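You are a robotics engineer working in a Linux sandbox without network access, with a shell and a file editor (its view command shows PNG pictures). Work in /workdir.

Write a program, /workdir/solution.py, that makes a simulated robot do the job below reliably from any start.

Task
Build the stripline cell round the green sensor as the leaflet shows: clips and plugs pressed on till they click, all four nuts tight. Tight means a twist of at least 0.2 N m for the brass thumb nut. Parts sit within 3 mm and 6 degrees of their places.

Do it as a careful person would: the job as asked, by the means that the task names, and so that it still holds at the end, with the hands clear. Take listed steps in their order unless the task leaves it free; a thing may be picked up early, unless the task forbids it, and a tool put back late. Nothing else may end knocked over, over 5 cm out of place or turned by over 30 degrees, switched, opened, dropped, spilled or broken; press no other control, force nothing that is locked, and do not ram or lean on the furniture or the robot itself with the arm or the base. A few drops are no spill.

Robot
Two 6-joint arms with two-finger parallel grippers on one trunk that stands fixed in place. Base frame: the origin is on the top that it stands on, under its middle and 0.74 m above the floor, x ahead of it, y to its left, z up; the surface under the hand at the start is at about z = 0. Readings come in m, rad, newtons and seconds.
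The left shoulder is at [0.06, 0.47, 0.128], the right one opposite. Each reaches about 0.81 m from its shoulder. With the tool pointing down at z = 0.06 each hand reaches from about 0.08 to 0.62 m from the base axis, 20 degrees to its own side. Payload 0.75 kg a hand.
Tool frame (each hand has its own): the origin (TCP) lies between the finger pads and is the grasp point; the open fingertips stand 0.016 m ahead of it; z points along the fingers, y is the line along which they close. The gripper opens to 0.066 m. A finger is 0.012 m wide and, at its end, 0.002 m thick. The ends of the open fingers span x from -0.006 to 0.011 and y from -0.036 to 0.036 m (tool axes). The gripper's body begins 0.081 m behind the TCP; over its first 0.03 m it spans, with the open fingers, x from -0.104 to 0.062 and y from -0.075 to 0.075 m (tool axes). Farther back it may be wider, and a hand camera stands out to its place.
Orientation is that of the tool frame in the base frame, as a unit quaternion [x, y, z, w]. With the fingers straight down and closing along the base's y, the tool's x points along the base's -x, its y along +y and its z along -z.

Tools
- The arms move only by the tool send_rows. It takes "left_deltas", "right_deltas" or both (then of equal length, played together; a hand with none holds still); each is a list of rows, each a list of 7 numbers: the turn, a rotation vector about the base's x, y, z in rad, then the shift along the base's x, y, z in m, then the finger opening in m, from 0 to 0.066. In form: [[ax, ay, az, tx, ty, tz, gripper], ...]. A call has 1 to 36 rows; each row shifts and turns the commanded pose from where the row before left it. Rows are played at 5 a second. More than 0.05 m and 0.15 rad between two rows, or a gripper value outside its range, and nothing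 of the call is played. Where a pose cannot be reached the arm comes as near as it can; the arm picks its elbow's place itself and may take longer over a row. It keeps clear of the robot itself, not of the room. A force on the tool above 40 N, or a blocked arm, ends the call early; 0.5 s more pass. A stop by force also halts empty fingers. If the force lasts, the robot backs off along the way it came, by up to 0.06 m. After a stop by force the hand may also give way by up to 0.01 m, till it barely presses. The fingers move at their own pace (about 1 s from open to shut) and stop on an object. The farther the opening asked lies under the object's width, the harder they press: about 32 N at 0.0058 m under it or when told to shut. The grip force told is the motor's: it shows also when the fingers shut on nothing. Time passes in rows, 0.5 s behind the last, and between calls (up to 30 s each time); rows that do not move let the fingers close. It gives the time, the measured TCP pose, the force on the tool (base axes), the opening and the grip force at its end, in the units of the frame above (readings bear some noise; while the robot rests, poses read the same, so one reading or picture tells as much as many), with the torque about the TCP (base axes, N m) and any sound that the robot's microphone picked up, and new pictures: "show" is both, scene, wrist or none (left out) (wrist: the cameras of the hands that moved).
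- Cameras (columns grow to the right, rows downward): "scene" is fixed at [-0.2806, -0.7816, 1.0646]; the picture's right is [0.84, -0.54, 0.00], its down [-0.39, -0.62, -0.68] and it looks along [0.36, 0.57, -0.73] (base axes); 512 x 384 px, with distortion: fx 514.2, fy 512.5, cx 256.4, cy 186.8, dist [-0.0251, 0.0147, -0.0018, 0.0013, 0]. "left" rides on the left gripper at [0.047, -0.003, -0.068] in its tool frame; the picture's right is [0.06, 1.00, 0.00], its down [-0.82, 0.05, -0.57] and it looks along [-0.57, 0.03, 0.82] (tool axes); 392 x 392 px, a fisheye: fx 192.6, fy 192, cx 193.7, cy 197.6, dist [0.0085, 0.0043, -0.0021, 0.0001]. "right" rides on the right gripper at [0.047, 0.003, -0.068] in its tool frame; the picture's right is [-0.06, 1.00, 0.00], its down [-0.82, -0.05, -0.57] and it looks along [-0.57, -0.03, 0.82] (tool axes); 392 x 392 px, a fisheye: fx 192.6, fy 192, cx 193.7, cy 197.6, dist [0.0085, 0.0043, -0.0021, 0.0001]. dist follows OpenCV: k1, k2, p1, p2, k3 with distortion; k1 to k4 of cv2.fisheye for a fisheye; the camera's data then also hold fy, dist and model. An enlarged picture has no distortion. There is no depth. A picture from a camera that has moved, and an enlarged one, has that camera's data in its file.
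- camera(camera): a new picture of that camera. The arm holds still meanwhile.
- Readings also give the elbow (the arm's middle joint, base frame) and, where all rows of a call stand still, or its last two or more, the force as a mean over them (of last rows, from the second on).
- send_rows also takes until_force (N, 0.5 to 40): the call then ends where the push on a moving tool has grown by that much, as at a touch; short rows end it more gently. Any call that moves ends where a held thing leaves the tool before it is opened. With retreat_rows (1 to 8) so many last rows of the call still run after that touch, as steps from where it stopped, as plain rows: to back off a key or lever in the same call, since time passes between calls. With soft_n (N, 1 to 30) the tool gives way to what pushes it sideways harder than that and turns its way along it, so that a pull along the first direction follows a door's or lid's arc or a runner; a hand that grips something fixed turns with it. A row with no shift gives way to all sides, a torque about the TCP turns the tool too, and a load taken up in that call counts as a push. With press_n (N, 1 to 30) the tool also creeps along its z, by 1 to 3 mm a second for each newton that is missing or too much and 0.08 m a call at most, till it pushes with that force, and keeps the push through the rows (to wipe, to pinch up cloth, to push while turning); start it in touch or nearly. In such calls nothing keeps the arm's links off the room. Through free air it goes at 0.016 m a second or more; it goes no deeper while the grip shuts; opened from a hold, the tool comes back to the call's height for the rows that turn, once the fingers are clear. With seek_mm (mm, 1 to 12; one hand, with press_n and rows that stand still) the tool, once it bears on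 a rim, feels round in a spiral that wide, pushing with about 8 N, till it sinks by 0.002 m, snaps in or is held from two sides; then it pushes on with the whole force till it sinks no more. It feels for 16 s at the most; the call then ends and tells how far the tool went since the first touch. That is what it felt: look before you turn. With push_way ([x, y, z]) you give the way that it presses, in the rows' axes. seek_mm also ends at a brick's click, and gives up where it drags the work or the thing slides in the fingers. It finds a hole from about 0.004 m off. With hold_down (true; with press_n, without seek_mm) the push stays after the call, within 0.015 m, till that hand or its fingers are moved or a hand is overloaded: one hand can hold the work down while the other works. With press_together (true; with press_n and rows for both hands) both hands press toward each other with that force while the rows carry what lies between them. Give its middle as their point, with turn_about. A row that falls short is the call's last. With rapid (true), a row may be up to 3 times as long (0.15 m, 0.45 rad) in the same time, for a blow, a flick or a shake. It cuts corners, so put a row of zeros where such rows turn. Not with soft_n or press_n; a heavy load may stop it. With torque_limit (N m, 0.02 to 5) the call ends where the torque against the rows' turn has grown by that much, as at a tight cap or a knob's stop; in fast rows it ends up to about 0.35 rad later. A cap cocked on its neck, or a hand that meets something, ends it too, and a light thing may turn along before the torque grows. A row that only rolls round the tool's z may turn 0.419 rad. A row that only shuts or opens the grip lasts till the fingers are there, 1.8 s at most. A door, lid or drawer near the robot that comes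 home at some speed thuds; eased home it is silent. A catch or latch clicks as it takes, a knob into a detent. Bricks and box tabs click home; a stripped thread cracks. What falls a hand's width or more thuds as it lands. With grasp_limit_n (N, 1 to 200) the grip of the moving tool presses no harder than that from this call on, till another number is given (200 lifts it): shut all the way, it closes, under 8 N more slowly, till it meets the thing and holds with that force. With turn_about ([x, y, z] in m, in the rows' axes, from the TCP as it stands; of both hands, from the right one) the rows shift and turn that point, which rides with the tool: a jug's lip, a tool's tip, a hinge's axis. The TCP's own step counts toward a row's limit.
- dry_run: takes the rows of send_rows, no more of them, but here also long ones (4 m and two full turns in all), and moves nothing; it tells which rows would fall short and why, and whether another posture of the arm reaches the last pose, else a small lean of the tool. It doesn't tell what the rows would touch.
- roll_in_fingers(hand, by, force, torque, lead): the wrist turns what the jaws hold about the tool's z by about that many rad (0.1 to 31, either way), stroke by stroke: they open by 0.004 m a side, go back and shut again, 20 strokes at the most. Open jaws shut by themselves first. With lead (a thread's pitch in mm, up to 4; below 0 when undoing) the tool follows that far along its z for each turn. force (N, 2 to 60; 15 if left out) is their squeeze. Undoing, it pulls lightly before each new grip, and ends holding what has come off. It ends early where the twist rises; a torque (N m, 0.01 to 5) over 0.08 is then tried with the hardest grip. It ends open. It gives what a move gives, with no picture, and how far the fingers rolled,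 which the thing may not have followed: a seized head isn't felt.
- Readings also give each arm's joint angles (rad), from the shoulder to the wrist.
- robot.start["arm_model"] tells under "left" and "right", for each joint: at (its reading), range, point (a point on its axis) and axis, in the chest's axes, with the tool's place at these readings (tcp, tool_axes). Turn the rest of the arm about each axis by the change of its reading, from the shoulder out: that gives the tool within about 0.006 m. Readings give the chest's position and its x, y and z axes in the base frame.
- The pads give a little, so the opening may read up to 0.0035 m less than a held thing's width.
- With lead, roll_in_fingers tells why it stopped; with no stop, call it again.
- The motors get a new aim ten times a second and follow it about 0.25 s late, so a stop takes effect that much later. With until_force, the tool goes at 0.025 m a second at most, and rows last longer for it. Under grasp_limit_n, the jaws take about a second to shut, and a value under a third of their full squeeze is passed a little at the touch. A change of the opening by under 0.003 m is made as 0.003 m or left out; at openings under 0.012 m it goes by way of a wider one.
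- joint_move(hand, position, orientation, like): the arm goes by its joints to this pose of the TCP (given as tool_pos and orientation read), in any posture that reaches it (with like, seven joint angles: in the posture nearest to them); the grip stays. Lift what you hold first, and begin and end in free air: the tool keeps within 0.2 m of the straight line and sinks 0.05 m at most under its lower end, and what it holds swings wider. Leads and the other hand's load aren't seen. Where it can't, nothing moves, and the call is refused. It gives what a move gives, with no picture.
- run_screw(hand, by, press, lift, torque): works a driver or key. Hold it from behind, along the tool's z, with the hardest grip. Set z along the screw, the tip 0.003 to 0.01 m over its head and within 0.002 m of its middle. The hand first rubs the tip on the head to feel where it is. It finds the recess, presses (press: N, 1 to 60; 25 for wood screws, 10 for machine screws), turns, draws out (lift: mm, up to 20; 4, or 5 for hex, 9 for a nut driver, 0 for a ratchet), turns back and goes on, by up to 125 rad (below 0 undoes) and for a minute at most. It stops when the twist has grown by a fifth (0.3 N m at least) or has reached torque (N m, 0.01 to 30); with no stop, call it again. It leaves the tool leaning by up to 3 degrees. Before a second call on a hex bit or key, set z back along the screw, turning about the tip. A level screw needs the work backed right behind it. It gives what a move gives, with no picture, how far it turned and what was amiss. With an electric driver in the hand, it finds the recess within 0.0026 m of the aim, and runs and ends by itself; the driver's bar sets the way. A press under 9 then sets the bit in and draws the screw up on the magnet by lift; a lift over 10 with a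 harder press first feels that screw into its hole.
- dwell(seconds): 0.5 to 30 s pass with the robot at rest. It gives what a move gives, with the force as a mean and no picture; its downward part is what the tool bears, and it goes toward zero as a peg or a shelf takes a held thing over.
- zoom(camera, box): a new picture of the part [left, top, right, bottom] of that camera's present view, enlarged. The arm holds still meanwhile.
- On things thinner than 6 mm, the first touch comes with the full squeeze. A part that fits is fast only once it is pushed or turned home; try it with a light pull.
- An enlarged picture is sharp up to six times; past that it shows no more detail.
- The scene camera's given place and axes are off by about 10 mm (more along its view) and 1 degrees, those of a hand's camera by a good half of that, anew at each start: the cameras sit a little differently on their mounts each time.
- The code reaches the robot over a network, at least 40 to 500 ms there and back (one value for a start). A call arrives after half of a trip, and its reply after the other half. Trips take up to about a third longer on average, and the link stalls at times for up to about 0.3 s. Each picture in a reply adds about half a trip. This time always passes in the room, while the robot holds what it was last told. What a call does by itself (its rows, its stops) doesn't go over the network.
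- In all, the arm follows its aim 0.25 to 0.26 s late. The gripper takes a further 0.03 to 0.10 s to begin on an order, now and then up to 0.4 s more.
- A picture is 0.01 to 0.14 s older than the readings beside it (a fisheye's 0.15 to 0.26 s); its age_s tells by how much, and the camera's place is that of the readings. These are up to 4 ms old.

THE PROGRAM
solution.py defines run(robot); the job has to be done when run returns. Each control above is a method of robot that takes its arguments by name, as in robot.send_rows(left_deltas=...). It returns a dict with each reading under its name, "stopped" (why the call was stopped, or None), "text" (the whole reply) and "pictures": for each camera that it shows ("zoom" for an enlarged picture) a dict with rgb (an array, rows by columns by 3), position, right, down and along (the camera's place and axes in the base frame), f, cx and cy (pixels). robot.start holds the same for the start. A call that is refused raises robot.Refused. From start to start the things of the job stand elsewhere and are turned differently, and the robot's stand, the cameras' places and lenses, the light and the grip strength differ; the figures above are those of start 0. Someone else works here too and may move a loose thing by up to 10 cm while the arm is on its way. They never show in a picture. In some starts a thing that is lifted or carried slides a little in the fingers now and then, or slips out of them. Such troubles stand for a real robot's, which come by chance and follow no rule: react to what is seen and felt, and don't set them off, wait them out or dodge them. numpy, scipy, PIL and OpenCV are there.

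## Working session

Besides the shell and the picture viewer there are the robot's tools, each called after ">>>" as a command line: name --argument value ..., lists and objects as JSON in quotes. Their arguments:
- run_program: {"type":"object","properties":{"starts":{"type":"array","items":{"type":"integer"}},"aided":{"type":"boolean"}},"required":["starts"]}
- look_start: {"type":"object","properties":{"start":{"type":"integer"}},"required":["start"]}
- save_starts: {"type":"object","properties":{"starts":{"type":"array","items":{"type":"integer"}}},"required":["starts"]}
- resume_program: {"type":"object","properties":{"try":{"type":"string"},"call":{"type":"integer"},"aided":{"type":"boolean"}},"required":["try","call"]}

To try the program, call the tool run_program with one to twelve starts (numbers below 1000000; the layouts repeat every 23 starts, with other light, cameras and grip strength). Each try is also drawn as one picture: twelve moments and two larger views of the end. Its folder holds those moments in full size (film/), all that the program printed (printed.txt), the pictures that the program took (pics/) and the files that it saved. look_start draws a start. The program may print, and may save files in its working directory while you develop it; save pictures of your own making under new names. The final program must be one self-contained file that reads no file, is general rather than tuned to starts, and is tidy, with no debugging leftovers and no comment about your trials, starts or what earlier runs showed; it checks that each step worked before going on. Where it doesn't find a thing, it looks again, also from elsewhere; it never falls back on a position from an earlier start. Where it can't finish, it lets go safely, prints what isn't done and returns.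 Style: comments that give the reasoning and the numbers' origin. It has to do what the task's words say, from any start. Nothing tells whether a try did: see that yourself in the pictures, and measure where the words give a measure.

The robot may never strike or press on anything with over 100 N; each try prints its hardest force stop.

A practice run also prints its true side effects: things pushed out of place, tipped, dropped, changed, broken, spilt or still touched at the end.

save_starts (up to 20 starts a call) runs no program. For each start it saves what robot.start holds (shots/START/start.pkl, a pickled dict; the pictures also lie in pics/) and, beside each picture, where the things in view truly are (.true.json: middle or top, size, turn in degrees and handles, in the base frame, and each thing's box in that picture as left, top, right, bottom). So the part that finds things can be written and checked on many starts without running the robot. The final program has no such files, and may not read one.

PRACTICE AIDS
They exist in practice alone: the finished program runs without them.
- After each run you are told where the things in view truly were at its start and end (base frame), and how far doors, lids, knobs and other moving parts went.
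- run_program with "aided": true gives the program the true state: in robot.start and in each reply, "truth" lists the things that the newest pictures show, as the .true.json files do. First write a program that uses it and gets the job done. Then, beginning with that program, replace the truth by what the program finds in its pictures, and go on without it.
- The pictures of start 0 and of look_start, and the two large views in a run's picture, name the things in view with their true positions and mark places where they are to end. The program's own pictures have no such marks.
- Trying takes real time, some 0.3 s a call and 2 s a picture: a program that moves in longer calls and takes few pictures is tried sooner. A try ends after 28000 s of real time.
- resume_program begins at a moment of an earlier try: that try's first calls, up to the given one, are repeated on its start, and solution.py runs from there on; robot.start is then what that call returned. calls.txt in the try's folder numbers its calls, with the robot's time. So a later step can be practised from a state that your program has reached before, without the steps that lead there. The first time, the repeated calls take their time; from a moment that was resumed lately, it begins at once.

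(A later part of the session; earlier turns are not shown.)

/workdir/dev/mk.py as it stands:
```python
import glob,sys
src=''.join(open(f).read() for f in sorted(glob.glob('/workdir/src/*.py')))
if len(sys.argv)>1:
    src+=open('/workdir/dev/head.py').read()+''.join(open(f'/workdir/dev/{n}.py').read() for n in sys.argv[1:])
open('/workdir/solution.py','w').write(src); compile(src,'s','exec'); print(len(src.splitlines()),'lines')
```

```bash
cd /workdir && cat src/87_skills.py
```

```text
WRIST_END = 2.9                                          # the last joint turns 3.05 rad each way
RUN_DOWN = 12 * np.pi                                    # a nut goes 6 mm from the thread's start to the roof, 1 mm a turn
ROOF_TOP = PLATE_TOP + NUT.seats[0][2, 3]


class Fitter(Worker):
    """Taking parts up and putting them on."""
    last_spot = np.array([0.25, 0, 0])                   # where a part was last handled, missed or lost
    earlier_clicks = 0                                   # how many had been heard when the last part was put on

    @property
    def clicked(self):
        return sum(arm.clicks for arm in self.arms) > self.earlier_clicks

    def direct_plan(self, part, relief, ways):
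        """The best way to bring the part straight to a seat that is still open, or None."""
        kind, plans = part.kind, []
        for seat in self.bench.open_seats(kind):
            goals = self.plate.pose @ seat @ (SPINS if kind.round else HALF_TURNS)
            plans.append(best_plan(ways, goals, relief, kind.entry + 0.03))
        return cheapest(plans)

    def relay_plan(self, part, relief, ways):
        """The best way to set the part down elsewhere, to be taken anew by the other hand or from another side."""
        plans = []
        for stops in itertools.islice(self.bench.free_places(part.kind, relief), 14):
            for stop in stops:
                plan = best_plan(ways, stop.pose @ spins_of(stop), relief, 0.04)
                if plan:
                    onward = self.direct_plan(stop, relief, ways_to_take(self.arms, stop, relief))
                    # A part that stands on its head may have to be laid down and then turned round as well.
                    plan.cost += onward.cost if onward else 20 + norm(stop.middle - self.plate.at) - stop.pose[2, 2]
                    plan.direct = False
                    plans.append(plan)
            if sum(plan.cost < 6 for plan in plans) > 3:
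                break
        return cheapest(plans)

    def plan(self, part, aside=False, holder=None):
        """How to go on with this part, loose or in the `holder`'s fingers; with `aside`, only to another loose place."""
        relief = self.bench.relief([] if holder else [part])
        ways = [Plan(0, holder, part, frame(), inverse(part.pose), None)] if holder else ways_to_take(self.arms, part, relief)
        direct = None if aside else self.direct_plan(part, relief, ways)
        if direct and direct.cost < 4:
            return direct
        relay = self.relay_plan(part, relief, ways)
        return direct if direct and (not relay or direct.cost < relay.cost + 0.5) else relay

    def examine(self, arm, part):
        """The part as it lies now, from close above it; None if it isn't there."""
        kind, others = part.kind, self.bench.bodies([part])
        view, self.last_spot = arm.look(), part.middle
        if not kind.large:
            view = arm.zoom(view, part.middle + (1.2 * part.radius + 6 * MM) * AROUND)
        seen = max((settle([view], part, others, reach * MM) for reach in (2.5, 6)), key=lambda fit: fit.trust)
        if not kind.large:                               # it may have been moved a little, or lie otherwise than it seemed
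            near = norm(view.grid - view.project(part.middle), axis=-1) < (0.4 * part.radius + 6 * MM) * view.scale(part.middle)
            rival = best_fit([view], guesses(view, kind, kind.rests, near, view.covered([]), [], part.bottom), others)
            if rival and rival.trust > max(seen.trust + 0.03, 0.45) and not self.bench.buried(rival):
                seen = rival
        return seen if seen.trust > 0.35 else None

    def confirm(self, arm, part):
        """The part that has just been put on its seat, as it is now seen. One view may deceive, so doubt calls for more."""
        seen = self.examine(arm, part)
        if not (seen and seen.sits_at(part.pose)):
            views = self.look_round(part.middle)
            again = views and settle(views, part, self.bench.bodies([part]), 4 * MM)
            if again and again.trust > 0.35 and again.sits_at(part.pose):
                return again
        return seen

    def approach(self, plan, replan):
        """Hover over the part till a close look bears the plan out; gives the plan as it then stands."""
        for _ in range(4):
            arm, hover = plan.arm, shifted(plan.pick, Z * 0.045)
            arm.grip = opening_for(plan.part.kind)
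            self.travel(arm, hover)
            seen = self.examine(arm, plan.part)
            self.bench.replace(plan.part, seen)
            if not seen:
                self.bench.phantoms.append(plan.part)
                raise Trouble(f"the {plan.part.kind.name} is no longer where it was")
            before, plan = plan, replan(seen)
            if not plan:
                raise Trouble(f"the {seen.kind.name} lies where it can't be taken")
            change = gap(plan.pick, before.pick)
            if plan.arm is arm and norm(change[:3]) < 15 * MM and norm(change[3:]) < 25 * DEG:
                return plan
        raise Trouble(f"the {seen.kind.name} looks different from each side")

    def grip(self, arm, part, pick):
        """Come down round the part and shut the fingers on it."""
        if norm(gap(pick, arm.pose)[[0, 1, 3, 4, 5]] * [1, 1, 0.05, 0.05, 0.05]) > 4 * MM:
            arm.line(shifted(pick, Z * 0.04))
        # The arm is soft: if a finger lands on the part, 12 mm more of the way press with only some 12 N.
        landing = part.corners[:, 2].max() - apply(pick, FINGER[0])[:, 2].min()
        if landing > 15 * MM and arm.line(shifted(pick, Z * (landing - 12 * MM)), 0.012, True) > 9 * MM:
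            raise Trouble(f"a finger landed on the {part.kind.name}")
        arm.reach(pick, 1.6 * MM, 1.5 * MM)
        arm.set_grip(0)
        if not arm.feels(part.kind):
            raise Trouble(f"the fingers did not get the {part.kind.name}")

    def take(self, plan):
        arm, part = plan.arm, plan.part
        try:
            self.grip(arm, part, plan.pick)
        except Trouble:
            arm.shunned.append(plan.pick)
            raise
        arm.held = part.moved(squared(inverse(arm.pose) @ plan.start))
        self.bench.replace(part, None)
        if part.kind is PILLAR and part.rest is UPRIGHT and part.bottom > 4 * MM:
            self.bench.pegs.append(Body(PEG, flat(*part.at)))
        arm.line(shifted(arm.pose, Z * 0.04), 0.01)

    def check_hold(self, arm, view):
        """Measure how the part sits in the fingers."""
        def fit(part, shift, tilt, across, reach):      # how far it may be off (mm, degrees, both, mm)
            prior = certainty(np.array([shift, across, shift]) * MM, np.array([across, tilt, across]) * DEG)
            part, _, trust = fit_body(views, part, behind, axes @ prior @ axes.T, reach * MM)
            part.trust = trust * colours_agree(views, part, [])
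            return part

        held = arm.held.moved(view.tool @ squared(arm.held.pose))
        views = [view] if held.kind.large else [arm.zoom(view, held.middle + 1.1 * held.radius * AROUND)]
        axes, behind = np.kron(np.eye(2), view.tool[:3, :3]), self.bench.bodies()
        # It is as it was, or it has slid. Edges behind a small part must not draw it aside, where it can't go.
        across = 0.5 if held.kind.large else 0.02
        fits = [fit(held, 1, 1, across, 2), fit(held, 4, 10, across, 8)]
        self.fits = fits
        held = fit(fits[bool(fits[1].trust > fits[0].trust + 0.02)], 1, 1, 0.4, 0.7)
        arm.held = held.moved(inverse(view.tool) @ held.pose)

    def take_aim(self, arm, pose, spot):
        """Go to this pose, and trim the arm's model till it agrees with the plate, above all round this spot of it."""
        hides = arm.held.kind is ROOF                    # only from 0.16 m aside does the camera see past it
        view = hides and self.look_from(arm, shifted(pose, self.plate.pose[:3, :3] @ [0.16, 0.1 * arm.sign, 0]))
        if view:
            self.follow_plate(arm, view)
        self.travel(arm, pose)
        view = arm.look()
        self.check_hold(arm, view)
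        if hides:
            return
        self.follow_plate(arm, view)
        prior = certainty([1.5 * MM] * 3, [0.007] * 3)
        info, _ = fit_camera(view, self.bench.cell, arm.load(view.tool), prior, 3)
        arm.trim = view.tool @ inverse(arm.bent.pose(view.q))
        # The parts that are on have about 0.5 mm of play, so only the plate's own pins and studs count close up.
        prior = np.linalg.inv(np.linalg.inv(prior + info) + np.diag(np.square([0.7 * MM, 0.7 * MM, 0, 0, 0, 0])))
        view = arm.zoom(view, apply(self.plate.pose, spot) + 0.025 * AROUND)
        _, trust = fit_camera(view, [self.plate], arm.load(view.tool) + self.bench.built, prior, 12)
        arm.trim = view.tool @ inverse(arm.bent.pose(view.q))
        return trust

    def on_plate(self, pose):
        return inverse(self.plate.pose) @ pose

    def insert(self, arm, seat):
        """Bring the held part over its pin, stud or socket and down onto its seat (in the plate's frame)."""
        kind, self.earlier_clicks = arm.held.kind, sum(arm.clicks for arm in self.arms)

        def above(height, aside=np.zeros(2)):
            return shifted(self.plate.pose @ seat, np.r_[aside, height]) @ inverse(arm.held.pose)

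        def offset():
            return (arm.pose @ arm.held.pose - self.plate.pose @ seat)[:3, 3]

        # The chamfers catch a part that comes within about 1.2 mm. Where a light tap finds it blocked, the true
        # place is not that near, and the next tap goes to where it then most likely is.
        places = np.mgrid[-16:17, -16:17].transpose(1, 2, 0) * 0.25 * MM
        odds = (1 + np.square(places / MM).sum(-1) / 3) ** -3
        rim, inside = kind.entry, max(kind.entry - 3 * MM, (kind.entry + kind.proud) / 2)
        for attempt in range(12):
            if attempt % 3 == 0 or not kind.large:       # a small part that is blocked turns in the fingers
                self.take_aim(arm, above(kind.entry + 0.03), seat[:3, 3] + Z * kind.entry)
            aim = places.reshape(-1, 2)[ndimage.gaussian_filter(odds, 3).argmax()]
            arm.reach(above(rim + 5 * MM, aim), 1.5 * MM, 3.5 * MM)
            start = offset()
            arm.line(above(rim - 2.5 * MM, aim), 4 * MM, True)
            if kind is SENSOR:                           # rubbed across its nest it tips in; rubbed along, it drops in
                self.rub(arm, above(0), 3 * MM)
                if offset()[2] > 1.2 * MM:
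                    self.rub(arm, above(0), 4 * MM)
            for _ in range(2):
                if offset()[2] > inside:
                    arm.bear(7)
            if offset()[2] < inside:
                break
            for tried in (start, offset()):
                odds *= 1 - 0.6 * np.exp(-np.square((places - tried[:2]) / (1.2 * MM)).sum(-1))
            rim = np.clip(offset()[2], kind.entry, kind.entry + 4 * MM)
            arm.line(above(rim + 0.012, aim))
        else:
            arm.shunned.append(above(0))
            raise Trouble(f"the {kind.name} does not go on")
        for height in np.arange(7 * MM, kind.entry - 0.015, 0.028)[::-1]:      # in stages, lest a jam be pushed hard
            if arm.line(above(height, offset()[:2]), 0.01, True) > 0.012:
                raise Trouble(f"the {kind.name} sticks half way")
        for _ in range(2):                               # friction may hold it back by some millimetres
            if offset()[2] > kind.proud + 1.5 * MM and kind not in PLUGS:
                arm.line(above(kind.proud - 2 * MM, offset()[:2]), 4 * MM, True)
        if offset()[2] > kind.proud + 0.012:
            raise Trouble(f"the {kind.name} sticks half way")
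        if kind is ROOF:                                 # it can hang on its studs, 3 mm short of the pillars
            self.rub(arm, arm.pose, 2 * MM)
        if kind in PUSH_FITS:
            self.press(arm)

    def press(self, arm):
        for force in (17, 29):                           # push fits take up to 25 N; the robot stops at 40 N
            if not self.clicked:
                arm.bear(force)

    def rub(self, arm, pose, reach):
        """Push lightly, and slide the tool to both sides of this pose: across the plate, along it, and back."""
        for way in (X, -X, Y, -Y, 0 * X):
            arm.bear(7, (self.plate.pose[:3, :3] @ way * reach + (pose - arm.pose)[:3, 3]) * [1, 1, 0])

    def set_down(self, arm, goal):
        """Put the held part on the bench. Its height is known to 3 mm, so the arm aims that much lower."""
        self.travel(arm, shifted(goal, Z * 0.035) @ inverse(arm.held.pose))
        self.check_hold(arm, arm.look())
        for height in (5 * MM, -3 * MM):
            arm.line(shifted(goal, Z * height) @ inverse(arm.held.pose), 8 * MM, True)
        arm.bear(4)

    def let_go(self, arm, opening):
        arm.bear(5 if arm.held and arm.held.kind in PUSH_FITS else 0)      # the least pull may undo a push fit
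        arm.held, arm.trim = None, frame()
        arm.set_grip(opening)
        self.lift(arm)

    def lift(self, arm):
        """Rise by 40 mm. A command that lay deep in what was touched may need a second move to get there."""
        above = shifted(arm.pose, Z * 0.04)
        if arm.line(above) < -0.015:
            arm.line(above)

    def hand_for(self, poses, opening, but=()):
        """The arm, and the one of these tool poses, that suit each other best."""
        relief = self.bench.relief(but)
        costs = np.array([pose_costs(arm, poses, relief, opening, 0.04) for arm in self.arms])
        if np.isinf(costs.min()):
            raise Trouble("neither hand can get there")
        side, best = np.unravel_index(costs.argmin(), costs.shape)
        return self.arms[side], poses[best]

    def hover(self, arm, pose, part):
        """Go over a tool pose at a part that is built in; gives that pose as a close look at the part corrects it."""
        self.travel(arm, shifted(pose, Z * 0.04))
        arm.settle_aim()
        own = inverse(part.pose) @ pose
        self.follow_plate(arm, arm.look())
        seen = self.examine(arm, part)
        if seen and seen.sits_at(part.pose):
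            return shifted(part.pose @ own, (seen.middle - part.middle) * [1, 1, 0])
        if part.turned > np.pi or part.kind is ROOF:     # it can't have left its thread, or its four studs
            return part.pose @ own
        self.bench.built.remove(part)
        self.bench.replace(part, seen)
        raise Trouble(f"the {part.kind.name} is not on its seat")

    def press_home(self, part):
        """Press on the part's top with the shut fingertips; in a grip it would slide from about 22 N on."""
        top = np.r_[part.at[:2], part.corners[:, 2].max()]
        tips = frame(p=-FINGER[0][:2].mean(0))
        poses = np.concatenate([frame(p=top) @ SPINS @ frame(pointing(0, Y * lean * DEG)) @ tips for lean in (0, -10, 10)])
        arm, pose = self.hand_for(poses, opening_for(part.kind), [part])
        arm.grip = opening_for(part.kind)
        pose = self.hover(arm, pose, part)
        arm.set_grip(0)
        arm.reach(shifted(pose, Z * 6 * MM), 1.5 * MM, 3 * MM)
        arm.line(shifted(pose, Z * -2 * MM), 4 * MM, True)
        self.press(arm)
        arm.bear(0)
        self.lift(arm)
        if not self.clicked:
            arm.shunned.append(pose)
            raise Trouble(f"the {part.kind.name} does not click")

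    def shake_roof(self, roof):
        """Take the roof by its handle, and rub it down onto the pillars."""
        arm, pose = self.hand_for(roof.pose @ HALF_TURNS @ grip_on(ROOF, 0), opening_for(ROOF), [roof])
        arm.grip = opening_for(ROOF)
        self.grip(arm, roof, self.hover(arm, pose, roof))
        self.rub(arm, arm.pose, 2 * MM)
        self.let_go(arm, opening_for(ROOF))

    def grip_nut(self, nut, wrist):
        """Grip a nut on its stud with the wrist at this angle; gives the arm, and the twist that its friction reads as."""
        # The nut has to be on the tool's axis, and the fingertips 5.5 mm over the roof in the end. As the nut runs
        # down between them, it draws them along by 0.4 of its way.
        spot = np.r_[nut.at[:2], ROOF_TOP + 5.5 * MM + 0.4 * (nut.at[2] - ROOF_TOP) + FINGER[0][0, 2]]
        arm, pose = self.hand_for(frame(p=spot) @ SPINS @ frame(INVERTED), opening_for(NUT), [nut])
        pose = pose @ frame(about(Z, wrist - arm.bent.solve(pose)[5] * arm.chain.senses[5]))
        pose = pose @ frame(p=-0.8 * MM * X)             # the pads' middle is a little off that axis
        arm.grip, idle = opening_for(NUT), []
        pose = self.hover(arm, pose, nut)
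        for _ in range(4):
            arm.roll(0.02)
            idle.append(arm.twist)
        self.grip(arm, nut, pose)
        return arm, np.mean(idle[1:])

    def turn_nut(self, arm, nut, angle, **options):
        """Turn the gripped nut on, with a new grip first if the wrist has no room; gives False if it blocked."""
        if arm.wrist + angle > WRIST_END + 0.05:
            arm.set_grip(opening_for(NUT))
            arm.roll(-WRIST_END - arm.wrist)
            arm.set_grip(0)
        if not arm.feels(NUT):
            raise Trouble("the nut has left the fingers")
        start = arm.wrist
        free = arm.roll(angle, **options)
        nut.turned += arm.wrist - start
        nut.pose = flat(*nut.at[:2], ROOF_TOP + NUT.proud * max(1 - nut.turned / RUN_DOWN, 0))
        return free

    def screw(self, nut):
        """Run the nut down and tighten it."""
        arm, idle = self.grip_nut(nut, -WRIST_END)
        free, snug = True, nut.turned > RUN_DOWN - 3
        while free and nut.turned < RUN_DOWN - 3:
            first = nut.turned < 1                       # the thread takes only under a light push
            if first:
                arm.bear(4)
            free = self.turn_nut(arm, nut, 2 * WRIST_END, torque_limit=0.2) and arm.twist - idle < 0.2
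            if first:
                arm.bear(0)
        # On its seat the nut's twist grows by 0.7 N m for each rad. A reading scatters by 0.025 N m, so the last two
        # count. From about 0.35 N m on the pads ride over the nut's corners, so they are not turned on for long.
        twists, strained, wary = [0, 0], 0, 14 if snug else 4
        while min(twists[-2:]) < 0.27 and strained < 16 and len(twists) < 110:
            strained = strained + 1 if max(twists[-2:]) > 0.12 else 0
            self.turn_nut(arm, nut, 0.04 if strained or len(twists) < wary else 0.2)
            twists.append(arm.twist - idle)
        self.let_go(arm, opening_for(NUT))
        if np.minimum(twists[1:], twists[:-1]).max() < 0.22:
            nut.turned = min(nut.turned, RUN_DOWN - 4)
            raise Trouble("a nut does not get tight")

    def loosen(self, nut):
        """Back the nut off by nearly a turn."""
        arm, _ = self.grip_nut(nut, WRIST_END)
        self.turn_nut(arm, nut, -2 * WRIST_END)
        self.let_go(arm, opening_for(NUT))
```

```bash
cd /workdir && cat src/85_job.py src/80_plan.py
```

```text
# ---------------------------------------------------------------------------------------------
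# The job

class Worker:
    """Both arms at the bench: getting about and looking."""
    PLATE_SPOTS = np.array([(x, y, 0) for y in (0.03, 0.1, -0.04) for x in (0, -0.08, 0.08)])      # to look for it at

    def __init__(self, robot):
        self.robot = robot
        self.arms = [Arm(robot, side) for side in ("left", "right")]
        self.plate = Body(PLATE, flat(0.25, 0, PLATE_TOP))      # straight ahead, until it has been seen
        self.calibration = Calibration(self.arms, self.plate)
        self.bench = Bench(self.plate)
        self.parked = set()

    def travel(self, arm, goal, but=(), rest=1):
        """Bring the tool to `goal` through free air, with the other arm out of the way."""
        for other in self.arms:
            if other is not arm:
                self.park(other)
        self.parked.discard(arm)
        self.go(arm, goal, but, rest)

    def go(self, arm, goal, but=(), rest=1):
        load = apply(arm.held.pose, arm.held.kind.points) if arm.held else np.zeros((0, 3))
        arm.trim = frame()
        path = route(arm, goal, self.bench.relief(but), load)
        if path is None:
            raise Trouble(f"no free way for the {arm.side} arm")
        arm.follow(path, rest)
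        if norm(gap(goal, arm.pose) / np.repeat([0.03, 0.25], 3)) > 1:
            arm.shunned.append(goal)
            raise Trouble(f"the {arm.side} arm can't get where it was sent")

    def park(self, arm):
        if arm not in self.parked:
            self.go(arm, frame(pointing(0), [0.38, arm.sign * 0.44, 0.24]), rest=0)
            self.parked.add(arm)

    def look_from(self, arm, tool):
        """A view from this tool pose, or None if the arm can't get there."""
        if arm.room(arm.solve(tool)) < 0:
            return None
        try:
            self.travel(arm, tool)
        except Trouble:
            return None
        return arm.look()

    def calibrate(self, arm):
        """Learn the arm's errors, and the plate's place, from views of the plate in five unlike postures."""
        def sight(spot, distance, yaw, lean):
            axes = pointing(arm.sign * yaw * DEG, np.array([arm.sign * lean[0], lean[1], 0]) * DEG)
            view = self.look_from(arm, arm.gaze(apply(self.plate.pose, spot * [1, arm.sign, 1]), distance, axes))
            found = view and sight_plate(view, [self.plate], [])
            if found:
                views.append((view, inverse(self.plate.pose) @ found[0] @ inverse(view.mount)))
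                self.calibration.add(arm, view.q, *found)
                self.calibration.solve(free_plate=True)
                self.bench.set_easel(self.plate.pose @ flat(0.29, 0, -PLATE_TOP))
            return found
        views = []
        if not any(sight(spot, 0.28, 0, (0, 0)) for spot in self.PLATE_SPOTS):
            raise Trouble("the base plate is nowhere to be seen")
        for y, yaw, lean in ((0.02, -50, (-20, 0)), (0.03, 60, (-10, 15)), (0.05, 0, (-10, -25)), (0.05, -110, (0, 0))):
            sight(np.array([0, y, 0]), 0.22, yaw, lean)
        return views

    def find_plate(self, arm):
        """Look for the plate from high above, in case it has been pushed far."""
        for spot in apply(self.plate.pose, self.PLATE_SPOTS * [1, arm.sign, 1]):
            view = self.look_from(arm, arm.gaze(spot, 0.3, pointing(0)))
            found = view and sight_plate(view, self.bench.cell, arm.load(view.tool))
            if found:
                return self.bench.move_plate(view.camera @ inverse(found[0]) @ self.plate.pose)

    def follow_plate(self, arm, view):
        """The plate stands loose, and work on it may push it by some millimetres: fit its place to this view."""
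        fits, prior = [], certainty(8 * MM, 8 * MM, 0.7 * MM, 0.002, 0.002, 0.04)
        for reach in (3, 8, 24):
            trial = copy.copy(view)
            fits.append((fit_camera(trial, self.bench.cell, arm.load(view.tool), prior, reach)[1], trial.camera))
        trust, camera = max(fits, key=lambda fit: fit[0])
        self.trusts = [fit[0] for fit in fits]
        if trust < 0.4:
            self.find_plate(arm)
            raise Trouble("the base plate is not where it was")
        self.bench.move_plate(view.camera @ inverse(camera) @ self.plate.pose)

    def get_bearings(self):
        """Find the plate and the easel; gives the views that this took."""
        views = []
        for view, tool in [pair for arm in self.arms[::-1] for pair in self.calibrate(arm)]:
            view.tool = self.plate.pose @ tool
            views.append(view)
        foot = find_leaflet(views, self.plate)
        if foot is None:
            raise Trouble("the easel is not to be seen, so it could not be kept clear of")
        self.bench.set_easel(foot)
        return views

    def survey(self, yaw=0):
        """Views of the whole bench, from near the easel to behind the arms' feet."""
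        front, views = self.bench.easel[0].at[0], []
        for arm in sorted(self.arms, key=lambda arm: arm in self.parked):
            for x, y, z, lean in ((0.2, 0.1, 0.21, 25), (0.15, 0.2, 0.2, 20), (0.3, 0.3, 0.22, 0),
                                  (front - 0.15, 0.12, 0.21, -5), (front - 0.11, 0.3, 0.2, 0)):
                views.append(self.look_from(arm, frame(pointing(arm.sign * yaw, Y * lean * DEG), [x, arm.sign * y, z])))
        return [view for view in views if view]

    def look_round(self, spot):
        """Three views of the bench round this spot."""
        arm, views = self.arms[bool(spot[1] < 0)], []
        inward = unit((arm.chain.shoulder - spot) * [1, 1, 0])
        for side, lean in ((0, 0), (70, 20), (-70, 20), (0, 25), (180, 20), (30, 35), (-30, 35)):
            if len(views) < 3:
                axes = pointing(0, np.cross(Z, about(Z, side * DEG) @ inward) * lean * DEG)
                views += filter(None, [self.look_from(arm, arm.gaze(spot * [1, 1, 0], 0.25, axes))])
        return views

    def take_stock(self):
        """Find the parts, and map what else lies on the bench."""
        views = self.get_bearings() + self.survey()
        # Large parts first, as their edges look like small ones. Grey ones are taken to stand until none is left.
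        for kind in (ROOF, STRIP, HOLDER, SENSOR, BLUE_PLUG, RED_PLUG, NUT, PILLAR, INSULATOR, CLIP):
            self.bench.search(views, kind, kind.rests[:1] if kind.colour == GREY else kind.rests)
        self.bench.map_floor(views)

    def hunt(self, kind, spot):
        """Look for a part of this kind: round the spot where it may have got to, then all over from two sides."""
        bench = self.bench
        for look in (lambda: self.look_round(spot), self.survey, lambda: self.survey(70 * DEG)):
            views = look()
            for supports in ((), bench.supports()):
                bench.search(views, kind, kind.rests, supports, 2)
                if bench.lying(kind):
                    return bench.map_floor(views)
        bench.phantoms.clear()                           # perhaps it was the close look that erred
        raise Trouble(f"no {kind.name} is to be seen")


# ---------------------------------------------------------------------------------------------
# Choosing grips and ways

PAD = np.array([3, 0, 11]) * MM                          # where the pads, which toe in, bear on a part
SPINS = frame(about(Z, np.arange(24) * 15 * DEG))
HALF_TURNS = SPINS[::12]
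STEEPEST = 56 * DEG                                      # farther from upright, the hand's cameras meet the bench


def lean_of(T):
    return np.arccos(np.clip(-T[..., 2, 2], -1, 1))


def grip_on(kind, tilt):
    """The tool's pose in the part's frame: closing across it, and tilted about that line from above its top."""
    across = about(Z, 0 if kind.round else np.pi / 2)
    return frame(across @ about(Y, np.pi + tilt), Z * kind.hold) @ frame(p=-PAD)


def squared(hold):
    """The pads centre a part and square it to themselves; only within their plane is its pose in the tool free."""
    return frame(swing(hold[:3, :3] @ np.round(hold[1, :3]), Y) @ hold[:3, :3], hold[:3, 3] * [1, 0, 1])


def spins_of(part):
    """The turns about its own axis that leave the part as it is, and the line across it level."""
    return SPINS if part.kind.round and part.rest is not LYING else HALF_TURNS


def opening_for(kind):
    return kind.width + 10 * MM


def pose_costs(arm, poses, relief, opening, rise):
    """How awkward each tool pose is, coming down from `rise` above it (inf: it can't be done)."""
    q = arm.bent.solve(np.stack([poses, shifted(poses, Z * rise)]))
    room = arm.room(q).min(0)
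    costs = np.full(len(poses), np.inf)
    chosen = np.flatnonzero((room > 0) & (lean_of(poses) < STEEPEST))
    chosen = chosen[relief.clears(arm.link_points(q[0, chosen]), 0.05, 0.04)]
    slim, bulky = (apply(poses[chosen], points) for points in hand_points(opening))
    # The robot won't bring a hand nearer than about 0.11 m to its own shoulder's axis.
    extra = np.zeros(len(poses))
    extra[chosen] = (np.maximum(0.125 - norm(bulky[..., :2] - arm.chain.shoulder[:2], axis=-1).min(-1), 0) / 0.011) ** 2
    for failed in arm.shunned:
        extra += 3 * (norm(gap(poses, failed) / np.repeat([0.02, 25 * DEG], 3), axis=-1) < 1)
    for aside, penalty in ((2, 2.0), (4, 0.8), (8, 0.25), (14, 0)):
        clear = relief.clears(slim, aside * MM, 1 * MM) & relief.clears(bulky, (aside + 6) * MM, (4 + aside) * MM)
        chosen, slim, bulky = chosen[clear], slim[clear], bulky[clear]
        costs[chosen] = penalty
    return costs + extra + 1.5 * lean_of(poses) ** 2 + 1.5 * np.maximum(0.25 - room, 0) + 0.1 * np.abs(q[0] - arm.q).max(1)


class Plan:
    """An arm takes the part, spun about its own axis by `spin`, with the tool at `grip`, and brings it to `goal`.

    That is a seat if the plan is `direct`, and else a place on the bench.
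    """

    def __init__(self, cost, arm, part, spin, grip, goal):
        self.cost, self.arm, self.part, self.spin, self.grip, self.goal = cost, arm, part, spin, grip, goal
        self.direct = True

    @property
    def start(self):
        return (self.part.levelled() if self.part.kind.round else self.part).pose @ self.spin

    @property
    def pick(self):
        return self.start @ self.grip


def cheapest(plans):
    return min(filter(None, plans), key=lambda plan: plan.cost, default=None)


def ways_to_take(arms, part, relief):
    """For each arm and tilt of the grip, the best way to take the part, as plans without a goal."""
    kind, ways = part.kind, []
    pose = (part.levelled() if kind.round else part).pose
    spins = spins_of(part)
    for tilt in (np.arange(-140, 141, 10) if kind.round else np.arange(-30, 31, 10)) * DEG:
        poses = pose @ spins @ grip_on(kind, tilt)
        if lean_of(poses).min() > STEEPEST:
            continue
        if kind is not STRIP:                            # only the strip, on its rest, can be reached round
            lowest = apply(poses, FINGER[0][:3])[..., 2].min(1)
            poses = shifted(poses, np.outer(np.maximum(part.bottom + 2.2 * MM - lowest, 0), Z))
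        for arm in arms:
            costs = pose_costs(arm, poses, relief, opening_for(kind), 0.05)
            best = costs.argmin()
            if np.isfinite(costs[best]):
                ways.append(Plan(costs[best], arm, part, spins[best], inverse(pose @ spins[best]) @ poses[best], None))
    return sorted(ways, key=lambda way: way.cost)


def best_plan(ways, goals, relief, rise):
    """The best of these ways that also brings the part to one of the goals, or None."""
    best = None
    for way in ways:
        if best and way.cost > best.cost:
            break
        costs = way.cost + pose_costs(way.arm, goals @ way.grip, relief, opening_for(way.part.kind), rise)
        if costs.min() < (best.cost if best else np.inf):
            best = Plan(costs.min(), way.arm, way.part, way.spin, way.grip, goals[costs.argmin()])
    return best


def route(arm, goal, relief, load):
    """Joint angles that lead to the tool pose `goal`: straight up, across and straight down. None if there are none."""
    points = np.vstack([*hand_points(max(arm.grip, arm.width)), load])
    points = points[np.unique(points // 0.008, axis=0, return_index=True)[1]]

    tightest = min(-0.1, arm.room(arm.q) - 0.02)

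    def clear(q, margin):
        there = apply(arm.bent.pose(q), points)
        high = there[..., 2].min(-1) > 2.5 * margin      # over the parts that may not be where they were seen
        return high & (arm.room(q) > tightest) & relief.clears(there, margin, margin) \
            & relief.clears(arm.link_points(q), 0.04 + margin, 0.03 + margin)

    def ladder(T):
        q = arm.solve(shifted(T, np.outer(np.arange(12) * 0.02, Z)))
        return q[:1 + np.cumprod(arm.room(q[1:]) > 0).sum()]

    def detours(a, b):
        yield []
        middle = (a + b) / 2
        for radius, height in ((0.35, 0.2), (0.45, 0.2), (0.3, 0.26), (0.22, 0.18)):
            spot = arm.chain.shoulder * [1, 1, 0] + about(Z, middle[0] * arm.chain.senses[0]) @ [radius, 0, height]
            yield [np.r_[arm.solve(frame(pointing(0), spot))[:5], middle[5]]]

    up, down = ladder(arm.pose), ladder(goal)
    for margin in (0.024, 0.014, 0.008):
        free_up, free_down = (np.flatnonzero(clear(steps, margin)) for steps in (up, down))
        paths = []
        for higher in range(0, 9, 2) if len(free_up) and len(free_down) else ():
            i, j = (free[min(higher, len(free) - 1)] for free in (free_up, free_down))
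            paths += [(i, j, arm.joint_path([up[i], *via, down[j]])) for via in detours(up[i], down[j])]
        for i, j, across in sorted(paths, key=lambda path: path[0] + path[1] + len(path[2])):
            if clear(np.linspace(np.vstack([up[i], across[:-1]]), across, 3)[1:].reshape(-1, 6), margin).all():
                # The arm cuts corners, so it waits a row at each.
                return np.vstack([up[1:i + 1], up[i:i + 1][:i], across, down[:j + 1][::-1][:j and None]])
    return None
```

```bash
cd /workdir && python dev/mk.py spies noscrew && python -c "import solution" && cat dev/spies.py dev/head.py dev/brief.py
```

```text
2398 lines
spy(Arm,'send',lambda r,a,*x,**k:tell(r) and 'torque grew' not in tell(r) and say('   ',tell(r)))
def post(r): return 'L' if r.rest is LYING else 'I' if r.rest is INVERTED else 'U'
spy(Fitter,'examine',lambda r,W,a,p:say('  seen',p.kind.name,a.side[0],*((mmdeg(gap(r.pose,p.pose))[:5].round(1),r.trust,post(r),r.bottom/MM) if r else ['NONE'])))
_ch=Fitter.check_hold
def ch(W,a,v):
    h=a.held.pose; _ch(W,a,v); say('  held',mmdeg(gap(a.held.pose,h)).round(1)[[0,1,2,4]],[round(float(f.trust),2) for f in W.fits+[a.held]],'w',a.width/MM)
Fitter.check_hold=ch
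_ta=Fitter.take_aim
def ta(W,a,*x):
    p=W.plate.pose; r=None
    try: r=_ta(W,a,*x); return r
    finally: say('  plate',mmdeg(gap(W.plate.pose,p))[[0,1,5]].round(1),np.array(W.trusts),'trim',mmdeg(gap(a.pose,a.bent.pose(a.q))).round(1),r)
Fitter.take_aim=ta
GOAL=[None]
_ins=Fitter.insert
def ins(W,a,goal):
    GOAL[0]=W,goal
    try: return _ins(W,a,goal)
    finally: GOAL[0]=None
Fitter.insert=ins
def where(a): return mmdeg(gap(a.pose@a.held.pose,GOAL[0][0].plate.pose@GOAL[0][1])).round(1)[:3] if GOAL[0] is not None else ''
spy(Arm,'line',lambda r,a,T,step=0,touching=False:touching and GOAL[0] is not None and say('    at',where(a),a.force))
_bear=Arm.bear
def bear(a,f,*x):
    p=a.pose; _bear(a,f,*x)
    if f>5: say('    bear',f,mmdeg(gap(a.pose,p)).round(1)[:3],where(a),a.force)
Arm.bear=bear
TW=[]
spy(Arm,'roll',lambda r,a,ang,**k:(ang>0 and TW.append(('' if ang<0.1 else '*' if ang<1 else f'[{(a.pose[2,3]-.1075)/MM:.0f}]')+f'{100*a.twist:.0f}'+('' if r else 'STOP'))))
_screw=Fitter.screw
def screw(W,n):
    TW.clear(); t=n.turned
    try: return _screw(W,n)
    finally: say('screw',n.at[:2],t,n.turned,' '.join(TW))
Fitter.screw=screw
spy(Worker,'follow_plate',lambda r,W,a,v:max(W.trusts)<0.52 and say('  weak plate',np.array(W.trusts)))
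_take=Fitter.take
def take(W,p):
    say('take',p.part.kind.name,p.arm.side[0],'direct' if p.direct else f'to {p.goal[:2,3].round(2)}',p.cost,round(lean_of(p.pick)/DEG),round(lean_of(p.goal@p.grip)/DEG),p.part.middle.round(3).tolist()); _take(W,p)
Fitter.take=take
spy(Worker,'take_stock',lambda r,W:say('missing',[(k.name,W.bench.missing(k)) for k in STEPS if W.bench.missing(k)],'weak',[(p.kind.name,round(float(p.trust),2)) for p in W.bench.loose if p.trust<0.5]))
spy(Worker,'hunt',lambda r,W,k,s:say('hunt',k.name,[(p.middle.round(3).tolist(),post(p),round(float(p.trust),2)) for p in W.bench.lying(k)]))
_rec=Builder.recover
def rec(W): say('TROUBLE above'); _rec(W)
Builder.recover=rec
_fit=Builder.fit
def fit(W,k):
    W.bench.tried=[]; checkpoint(W,f'{k.name.split()[0]}{len(k.seats)-len(W.bench.open_seats(k))}'); return _fit(W,k)
Builder.fit=fit
_run=run
def run(robot):
    try: _run(Rec(robot))
    finally: save_log()

# ---- dev harness
import pickle, time, sys, traceback, os, json, glob
np.set_printoptions(precision=2,suppress=True,linewidth=170)
LOG=[]; BASE=[0]; T0=time.time()
KIND={k.name:k for k in STEPS+[HOLDER]}
NAMES={'green sensor':SENSOR,'white insulator':INSULATOR,'copper strip':STRIP,'contact clip':CLIP,'pillar':PILLAR,'cell roof':ROOF,'brass thumb nut':NUT,'blue attenuator':BLUE_PLUG,'red load':RED_PLUG}
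def _pack(r):
    r=dict(r)
    if r.get('pictures'):
        r['pictures']={c:{**p,'rgb':cv2.imencode('.png',p['rgb'],[cv2.IMWRITE_PNG_COMPRESSION,1])[1]} for c,p in r['pictures'].items()}
    return r
class Rec:
    def __init__(s,robot):
        s.r=robot; s.start=robot.start; s.Refused=robot.Refused; LOG.append(('start',{},_pack(robot.start))); s.last=robot.start
    def __getattr__(s,n):
        def f(**k):
            t=time.time()
            try: r=getattr(s.r,n)(**k)
            except s.Refused as e:
                LOG.append((n,k,{'refused':str(e)})); raise
            r['wall']=time.time()-t; LOG.append((n,k,_pack(r)))
            if 't' in r: s.last=r
            return r
        return f
def save_log(): pickle.dump(LOG,open('log.pkl','wb'))
def ncall(): return BASE[0]+len(LOG)-1
def say(*a):
    print(f'[{ncall()}]',*[np.round(x,2) if isinstance(x,(float,np.floating,np.ndarray)) else x for x in a])
def mmdeg(g): return np.r_[g[:3]/MM,g[3:]/DEG]
class _P(pickle.Pickler):
    def persistent_id(s,o):
        if isinstance(o,Rec): return ('robot',)
        if isinstance(o,Kind): return ('kind',o.name)
        if isinstance(o,type) and o.__name__ in globals() and globals()[o.__name__] is o and o.__module__==Rec.__module__: return ('class',o.__name__)
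    def reducer_override(s,o):
        if type(o).__module__==Rec.__module__ and not isinstance(o,type) and hasattr(o,'__dict__') and not callable(o): return (object.__new__,(type(o),),o.__dict__)
        return NotImplemented
def checkpoint(W,name):
    c=W.bench.cached; W.bench.cached=None; tr=W.__dict__.pop('troubles',None)
    with open(f'cp_{name}.pkl','wb') as f: _P(f).dump((ncall(),W))
    W.bench.cached=c; W.troubles=tr; say('CP',name,round(W.robot.last.get('t')),round(time.time()-T0))
def restore(R,path):
    class U(pickle.Unpickler):
        def persistent_load(s,p): return R if p[0]=='robot' else KIND[p[1]] if p[0]=='kind' else globals()[p[1]]
    BASE[0],W=U(open(path,'rb')).load(); W.troubles=(Trouble,R.Refused)
    for a in W.arms:
        if 'lag' in a.__dict__: a.pull=a.q+a.__dict__.pop('lag')
    for p in W.bench.built+W.bench.loose: p.__dict__.setdefault('turned',0.0); p.__dict__.setdefault('tight',False)
    return W
def truth_parts(s):
    T={}
    for f in glob.glob(f'/workdir/shots/{s}/pics/*.true.json'):
        for t in json.load(open(f))['things']: T[(t['name'],tuple(t['centre']))]=t
    return list(T.values())
def spy(cls,name,after):
    old=getattr(cls,name)
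    def new(s,*a,**k):
        r=old(s,*a,**k); after(r,s,*a,**k); return r
    setattr(cls,name,new)
def tell(r):
    t=r['text'].split('\n'); return ' | '.join(x for x in t if not x.startswith(('left','right','chest','t:','stops so far')))[:400]
# python dev/brief.py RUN... : one line per fit, plus troubles
import sys,re
def tk(r):
    m=re.search(r" ([lr]) (direct|to \[.*?\]) (\S+) (\d+) (\d+)",r); return f"{m[1]} {m[2].replace(chr(100)+chr(105)+chr(114)+chr(101)+chr(99)+chr(116),str())}{float(m[3]):.1f} {m[4]}/{m[5]}"
for run in sys.argv[1:]:
    print('==',run); line=''
    for l in open(f'/workdir/runs/{run}/printed.txt'):
        l=l.rstrip(); m=re.match(r'\[(\d+)\]\s+(\w+)(.*)',l)
        if not m: print(line); line=''; print('!!',l[:200]); continue
        n,w,r=m.groups(); a=r.split()
        if w=='CP':
            if line: print(line)
            line=f'{n} {a[0]} {a[1]}s/{a[2]}:'
        elif w=='take': line+=f' take({tk(r)})'
        elif w=='held':
            v=[float(x) for x in re.findall(r'-?\d+\.?\d*',r)]
            line+=' h' if max(map(abs,v[:3]))<3 and abs(v[3])<4 and v[6]>0.45 else f' H{v[:4]}{v[6]}'
        elif w=='plate':
            v=[float(x) for x in re.findall(r'-?\d+\.?\d*',r)]
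            if max(map(abs,v[:2]))>3 or max(v[3:6])<0.55 or (len(v)>12 and v[12]<0.5): line+=f' P{v[:3]}{max(v[3:6])}/{v[12:]}'
        elif w=='seen':
            if 'NONE' in r: line+=' seenNONE'; continue
            v=[float(x) for x in re.findall(r'-?\d+\.?\d*',r)]
            line+=f' s{v[5]:.2f}'[:1]+f's{v[5]:.2f}'.replace('0.','.')+(f'{v[:3]}' if max(map(abs,v[:3]))>5 else '')
        elif w=='at':
            v=[float(x) for x in re.findall(r'-?\d+\.?\d*',r)]; line+=f' {v[2]:.0f}'+(f'({v[0]:.0f},{v[1]:.0f})' if max(map(abs,v[:2]))>2.5 else '')
        elif w=='bear': line+='b' if a[0]=='7' else f' B{a[0]}'
        elif w=='heard': line+=' <'+r[2:30]+'>'
        elif w=='TROUBLE': pass
        else: line+=f'\n   [{n}] {w}{r[:260]}\n'
    print(line)
```

>>> run_program --starts '[4,7]'

```text
start 4: the program ran to its end; ended at 899 s after 509 calls; force stops 0; side effects: none; picture: runs/044_start4/film.png
truly, at the start (base frame, m): pillar middle [0.378, 0.243, 0.044], turned -179.0 degrees; pillar middle [0.379, 0.191, 0.044], turned -179.0 degrees; pillar middle [0.326, 0.242, 0.044], turned -179.0 degrees; pillar middle [0.327, 0.19, 0.044], turned -179.0 degrees; white insulator middle [0.327, 0.328, 0.017], turned 120.0 degrees; white insulator middle [0.153, -0.036, 0.017], turned -74.0 degrees; green sensor middle [0.419, -0.269, 0.009], turned -41.0 degrees; copper strip middle [0.466, 0.117, 0.013], turned -97.0 degrees; cell roof middle [0.461, -0.109, 0.026], turned -93.0 degrees; brass thumb nut middle [0.315, -0.413, 0.009], turned 67.0 degrees; brass thumb nut middle [0.301, -0.324, 0.009], turned -109.0 degrees; brass thumb nut middle [0.473, -0.341, 0.009], turned -130.0 degrees; brass thumb nut middle [0.148, -0.23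, 0.017], turned 23.0 degrees; contact clip middle [0.386, 0.312, 0.008], turned -125.0 degrees; contact clip middle [0.273, 0.32, 0.008], turned -67.0 degrees; blue attenuator middle [0.081, -0.026, 0.009], turned 69.0 degrees
truly, at the end (base frame, m): pillar middle [0.228, -0.072, 0.048], turned 115.0 degrees; pillar middle [0.227, 0.032, 0.048], turned 159.0 degrees; pillar middle [0.34, -0.071, 0.048], turned 125.0 degrees; pillar middle [0.339, 0.032, 0.048], turned 101.0 degrees; white insulator middle [0.283, 0.071, 0.029], turned 120.0 degrees; white insulator middle [0.284, -0.109, 0.029], turned -102.0 degrees; copper strip middle [0.284, -0.019, 0.047], turned -90.0 degrees; cell roof middle [0.284, -0.02, 0.098], turned -90.0 degrees; brass thumb nut middle [0.227, 0.032, 0.101], turned 51.0 degrees; brass thumb nut middle [0.228, -0.072, 0.101], turned -99.0 degrees; brass thumb nut middle [0.34, -0.072, 0.101], turned -125.0 degrees; brass thumb nut middle [0.339, 0.032, 0.101], turned 18.0 degrees; contact clip middle [0.284, -0.11, 0.056], turned -156.0 degrees; contact clip middle [0.283, 0.07, 0.056], turned -52.0 degrees; blue attenuator middle [0.283, 0.12, 0.04], turned 49.0 degrees; red load middle [0.284, -0.16, 0.035], turned -36.0 degrees
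 1.5  0.1] [0.57, 0.27, 0.58] w 23.8
[410]   plate [ 1.   0.1 -0.2] [0.7 0.7 0.7] trim [-0.3 -0.9 -0.2  0.3 -0.6  0. ] 0.61
[413]     at [-0.6 -0.2 11.8] [ 5.6 15.2  2.8]
[414]     bear 7 [-0.3  0.  -0. ] [-0.9 -0.1 11.7] [-1.  -2.9  6.9]
[415]     bear 7 [ 0.  -0.1 -0. ] [-0.9 -0.2 11.7] [ 0.9  0.5 10.4]
[419]   held [ 0.  -0.1 -0.1 -0. ] [0.57, 0.28, 0.57] w 23.8
[420]   plate [ 0.3 -0.3  0. ] [0.7 0.7 0.7] trim [-0.2 -0.9 -0.2  0.3 -0.6  0. ] 0.57
[423]     at [ 0.6 -0.3 11.5] [-0.2  2.4  3.6]
[424]     bear 7 [-0.1  0.2 -4.3] [ 0.5 -0.1  7.2] [1.5 5.6 7.8]
[429]   seen nut r [-0.1  0.5 -0.7 -0.1 -0.1] 0.59 U 92.76
[429] CP nut3 743 1018
[432]   seen nut r [0.9 0.8 1.5 0.5 0. ] 0.57 U 8.75
[432] take nut r direct 0.32 10 10 [0.152, -0.23, 0.017]
[441]   held [ 0.1  0.3  1.2 -0.1] [0.45, 0.41, 0.49] w 24.4
[442]   plate [ 0.3 -1.1  0.2] [0.75 0.75 0.75] trim [-0.4 -0.4  0.2  0.2 -0.2  0. ] 0.0
[446]     at [-0.1 -1.4 12.1] [ 6.5 10.4  7.4]
[447]     bear 7 [ 0.3 -1.9 -0.9] [ 0.3 -3.4 11.2] [-1.1 -0.9  4.1]
[448]     bear 7 [-0.1 -0.4 -0. ] [ 0.2 -3.9 11.1] [ 9.2 12.1 11.2]
[452]   held [ 1.4 -0.2 -0.5  7.1] [0.53, 0.54, 0.54] w 23.8
[453]   plate [ 0. -0. -0.] [0.75 0.75 0.75] trim [-0.4 -0.3  0.3  0.2 -0.2  0. ] 0.0
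[457]     at [-0.  -0.3 10.3] [12.6 19.5  3.5]
[458]     bear 7 [ 0.  -0.2 -4. ] [ 0.1 -0.5  6.3] [4.3 8.  5.7]
[463]   seen nut r [-1.1 -0.9 -0.6 -0.   0.1] 0.59 U 92.88
[463] CP blue0 797 1083
[467]   seen blue plug l [ 2.5 -1.5  0.4 -1.4  0.5] 0.6 L 0.67
[467] take blue plug l direct 2.65 50 40 [0.084, -0.027, 0.01]
[477]   held [ 1.6  0.8 -1.5 -0.2] [0.41, 0.4, 0.67] w 15.4
[478]   plate [-1.1  0.5  0.2] [0.72 0.72 0.72] trim [-0.2 -1.2 -0.5  0.2 -0.3  0.1] 0.75
[480]     at [-1.  -0.7  7.3] [0.  0.9 9.2]
[481]     bear 7 [-0.2  0.1 -1.5] [-1.2 -0.7  5.9] [ 2.1 -1.4 13.5]
[482]     heard: snap
[482]     bear 17 [ 0.6  0.6 -4.7] [-0.5 -0.1  1.1] [-0.4  0.8 20.7]
[485] CP red0 847 1135
[489]   seen red plug r [-0.5  0.8  0.5  1.4  1.3] 0.69 L 1.56
[489] take red plug r direct 2.98 40 50 [0.157, -0.146, 0.011]
[498]   held [ 1.2  0.1 -0.5 -3.4] [0.67, 0.68, 0.68] w 15.6
[499]   plate [-0.3  1.  -0.2] [0.64 0.64 0.64] trim [-0.2  0.5  0.3 -0.7  0.   0.1] 0.73
[502]     at [ 0.3 -0.3  8.1] [2.7 2.6 6.1]
[503]     bear 7 [-0.  -0.1 -1.5] [ 0.3 -0.3  6.7] [2.1 1.4 8.8]
[504]     bear 7 [ 0.1  0.  -1.1] [ 0.4 -0.3  5.6] [ 3.8  0.5 10.6]
[505]     heard: snap
[505]     bear 17 [ 0.1  0.  -4.7] [ 0.8 -0.3  0.8] [ 2.2  1.5 19.8]
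The cell is built.

start 7: the program ran to its end; ended at 397 s after 262 calls; force stops 0; side effects: cell clip is still touched; picture: runs/044_start7/film.png
truly, at the start (base frame, m): pillar middle [0.378, 0.256, 0.044], turned 180.0 degrees; pillar middle [0.378, 0.204, 0.044], turned 180.0 degrees; pillar middle [0.326, 0.256, 0.044], turned 180.0 degrees; pillar middle [0.326, 0.204, 0.044], turned 180.0 degrees; white insulator middle [0.112, 0.222, 0.017], turned -40.0 degrees; white insulator middle [0.157, 0.246, 0.017], turned 151.0 degrees; green sensor middle [0.55, -0.274, 0.009], turned 158.0 degrees; copper strip middle [0.509, 0.123, 0.013], turned -92.0 degrees; cell roof middle [0.492, -0.117, 0.026], turned -81.0 degrees; brass thumb nut middle [0.033, -0.246, 0.009], turned -169.0 degrees; brass thumb nut middle [0.472, -0.361, 0.009], turned 147.0 degrees; brass thumb nut middle [0.257, -0.422, 0.009], turned 98.0 degrees; brass thumb nut middle [0.121, -0.096, 0.009], turned -100.0 degrees; contact clip middle [0.439, 0.31, 0.008], turned -3.0 degrees; contact clip middle [0.207, 0.306, 0.008], turned 45.0 degrees; blue attenuator middle [0.115, -0.304, 0.009], turned 41.0 degrees
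truly, at the end (base frame, m): pillar middle [0.378, 0.256, 0.044], turned 180.0 degrees; pillar middle [0.378, 0.204, 0.044], turned 180.0 degrees; pillar middle [0.326, 0.256, 0.044], turned 180.0 degrees; pillar middle [0.326, 0.204, 0.044], turned 180.0 degrees; white insulator middle [0.282, 0.074, 0.029], turned 21.0 degrees; white insulator middle [0.284, -0.106, 0.029], turned -7.0 degrees; green sensor middle [0.282, -0.015, 0.021], turned -89.0 degrees; copper strip middle [0.283, -0.016, 0.047], turned -89.0 degrees; cell roof middle [0.492, -0.117, 0.026], turned -81.0 degrees; brass thumb nut middle [0.033, -0.246, 0.009], turned -169.0 degrees; brass thumb nut middle [0.472, -0.361, 0.009], turned 147.0 degrees; brass thumb nut middle [0.257, -0.422, 0.009], turned 98.0 degrees; brass thumb nut middle [0.121, -0.096, 0.009], turned -100.0 degrees; contact clip middle [0.379, 0.439, 0.238], turned 36.0 degrees; blue attenuator middle [0.115, -0.304, 0.009], turned 41.0 degrees; red load middle [0.452, -0.301, 0.009], turned 122.0 degrees
ate [ 0.  0. -0.] [0.73 0.73 0.73] trim [-0.7 -0.1  0.1 -0.1 -0.2  0. ] 0.62
[206]     at [ 0.7 -0.5 13.3] [ 1.3 -2.7  7.9]
[207]     bear 7 [-0.  -0.1 -0.1] [ 0.7 -0.6 13.2] [ 1.7 -3.3 12.6]
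[208]     bear 7 [0. 0. 0.] [ 0.7 -0.6 13.2] [ 2.2 -2.2 13. ]
[212]   held [ 0.1 -0.  -0.2 -0.4] [0.48, 0.48, 0.57] w 14.4
[213]   plate [-0.3 -0.  -0. ] [0.73 0.73 0.73] trim [-0.9 -0.3  0.3 -0.1 -0.2  0. ] 0.63
[215]     at [-1.3  2.1 15.2] [ 1.3 -2.  14. ]
[216]     bear 7 [-0.  0.  0.] [-1.3  2.  15.2] [ 2.3 -1.6 13.5]
[217]     bear 7 [0. 0. 0.] [-1.3  2.  15.2] [ 1.7 -1.4 12.1]
[221]   held [-0.2 -0.1  0.2  0.8] [0.52, 0.52, 0.57] w 14.4
[222]   plate [ 0.6 -0.4  0.1] [0.73 0.73 0.73] trim [-0.4 -0.6 -0.1 -0.1 -0.2  0. ] 0.63
[225]     at [-2.2 -1.2 14.1] [ 3.3 -5.3 11.2]
[226]     bear 7 [-0.  0.  0.] [-2.2 -1.2 14. ] [ 0.3 -1.1 13.5]
[227]     bear 7 [-0.  -0.  -0.1] [-2.2 -1.2 14. ] [ 1.2 -0.8 12.6]
[231]   held [ 0.3  0.2 -0.3 -0.8] [0.46, 0.46, 0.57] w 14.4
[232]   plate [-0.4  0.5 -0.1] [0.73 0.73 0.73] trim [-0.6 -0.2  0.  -0.1 -0.1  0. ] 0.6
[235]     at [ 2.6  1.3 14.2] [ 0.5 -1.1  9.4]
[236]     bear 7 [ 0.1  0.1 -0. ] [ 2.6  1.3 14.1] [ 0.7 -0.5 12.4]
[237]     bear 7 [0. 0. 0.] [ 2.6  1.3 14.1] [ 0.1 -1.4 13.7]
[241]   held [-0.  -0.1 -0.2 -0.4] [0.49, 0.49, 0.59] w 14.4
[242]   plate [ 0.1 -0.2  0. ] [0.74 0.74 0.74] trim [-0.7  0.  -0.  -0.1 -0.2  0. ] 0.61
[246]     at [ 3.5  0.5 13.5] [ 5.  -4.6 12.3]
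[247]     bear 7 [0.  0.1 0. ] [ 3.6  0.6 13.5] [ 0.7  0.2 11.7]
[248]     bear 7 [-0.  0.  0.] [ 3.6  0.5 13.5] [ 3.3 -5.  15.2]
Trouble: the clip does not go on
[249] TROUBLE above
[251] CP clip0 381 523
Trouble: the clip can't be put anywhere as it is held
[251] TROUBLE above
[253] CP clip0 384 525
Trouble: the clip can't be put anywhere as it is held
[253] TROUBLE above
[254] CP clip0 385 527
Trouble: the clip can't be put anywhere as it is held
[254] TROUBLE above
[255] CP clip0 386 528
Trouble: the clip can't be put anywhere as it is held
[255] TROUBLE above
[256] CP clip0 387 529
Trouble: the clip can't be put anywhere as it is held
[256] TROUBLE above
[257] CP clip0 389 531
Trouble: the clip can't be put anywhere as it is held
[257] TROUBLE above
[258] CP clip0 390 532
Trouble: the clip can't be put anywhere as it is held
[258] TROUBLE above
Not done: clip, pillar, roof, nut, blue plug, red plug
Trouble: the clip can't be put anywhere as it is held
[259] TROUBLE above
Trouble: the clip can't be put anywhere as it is held
[260] TROUBLE above
```

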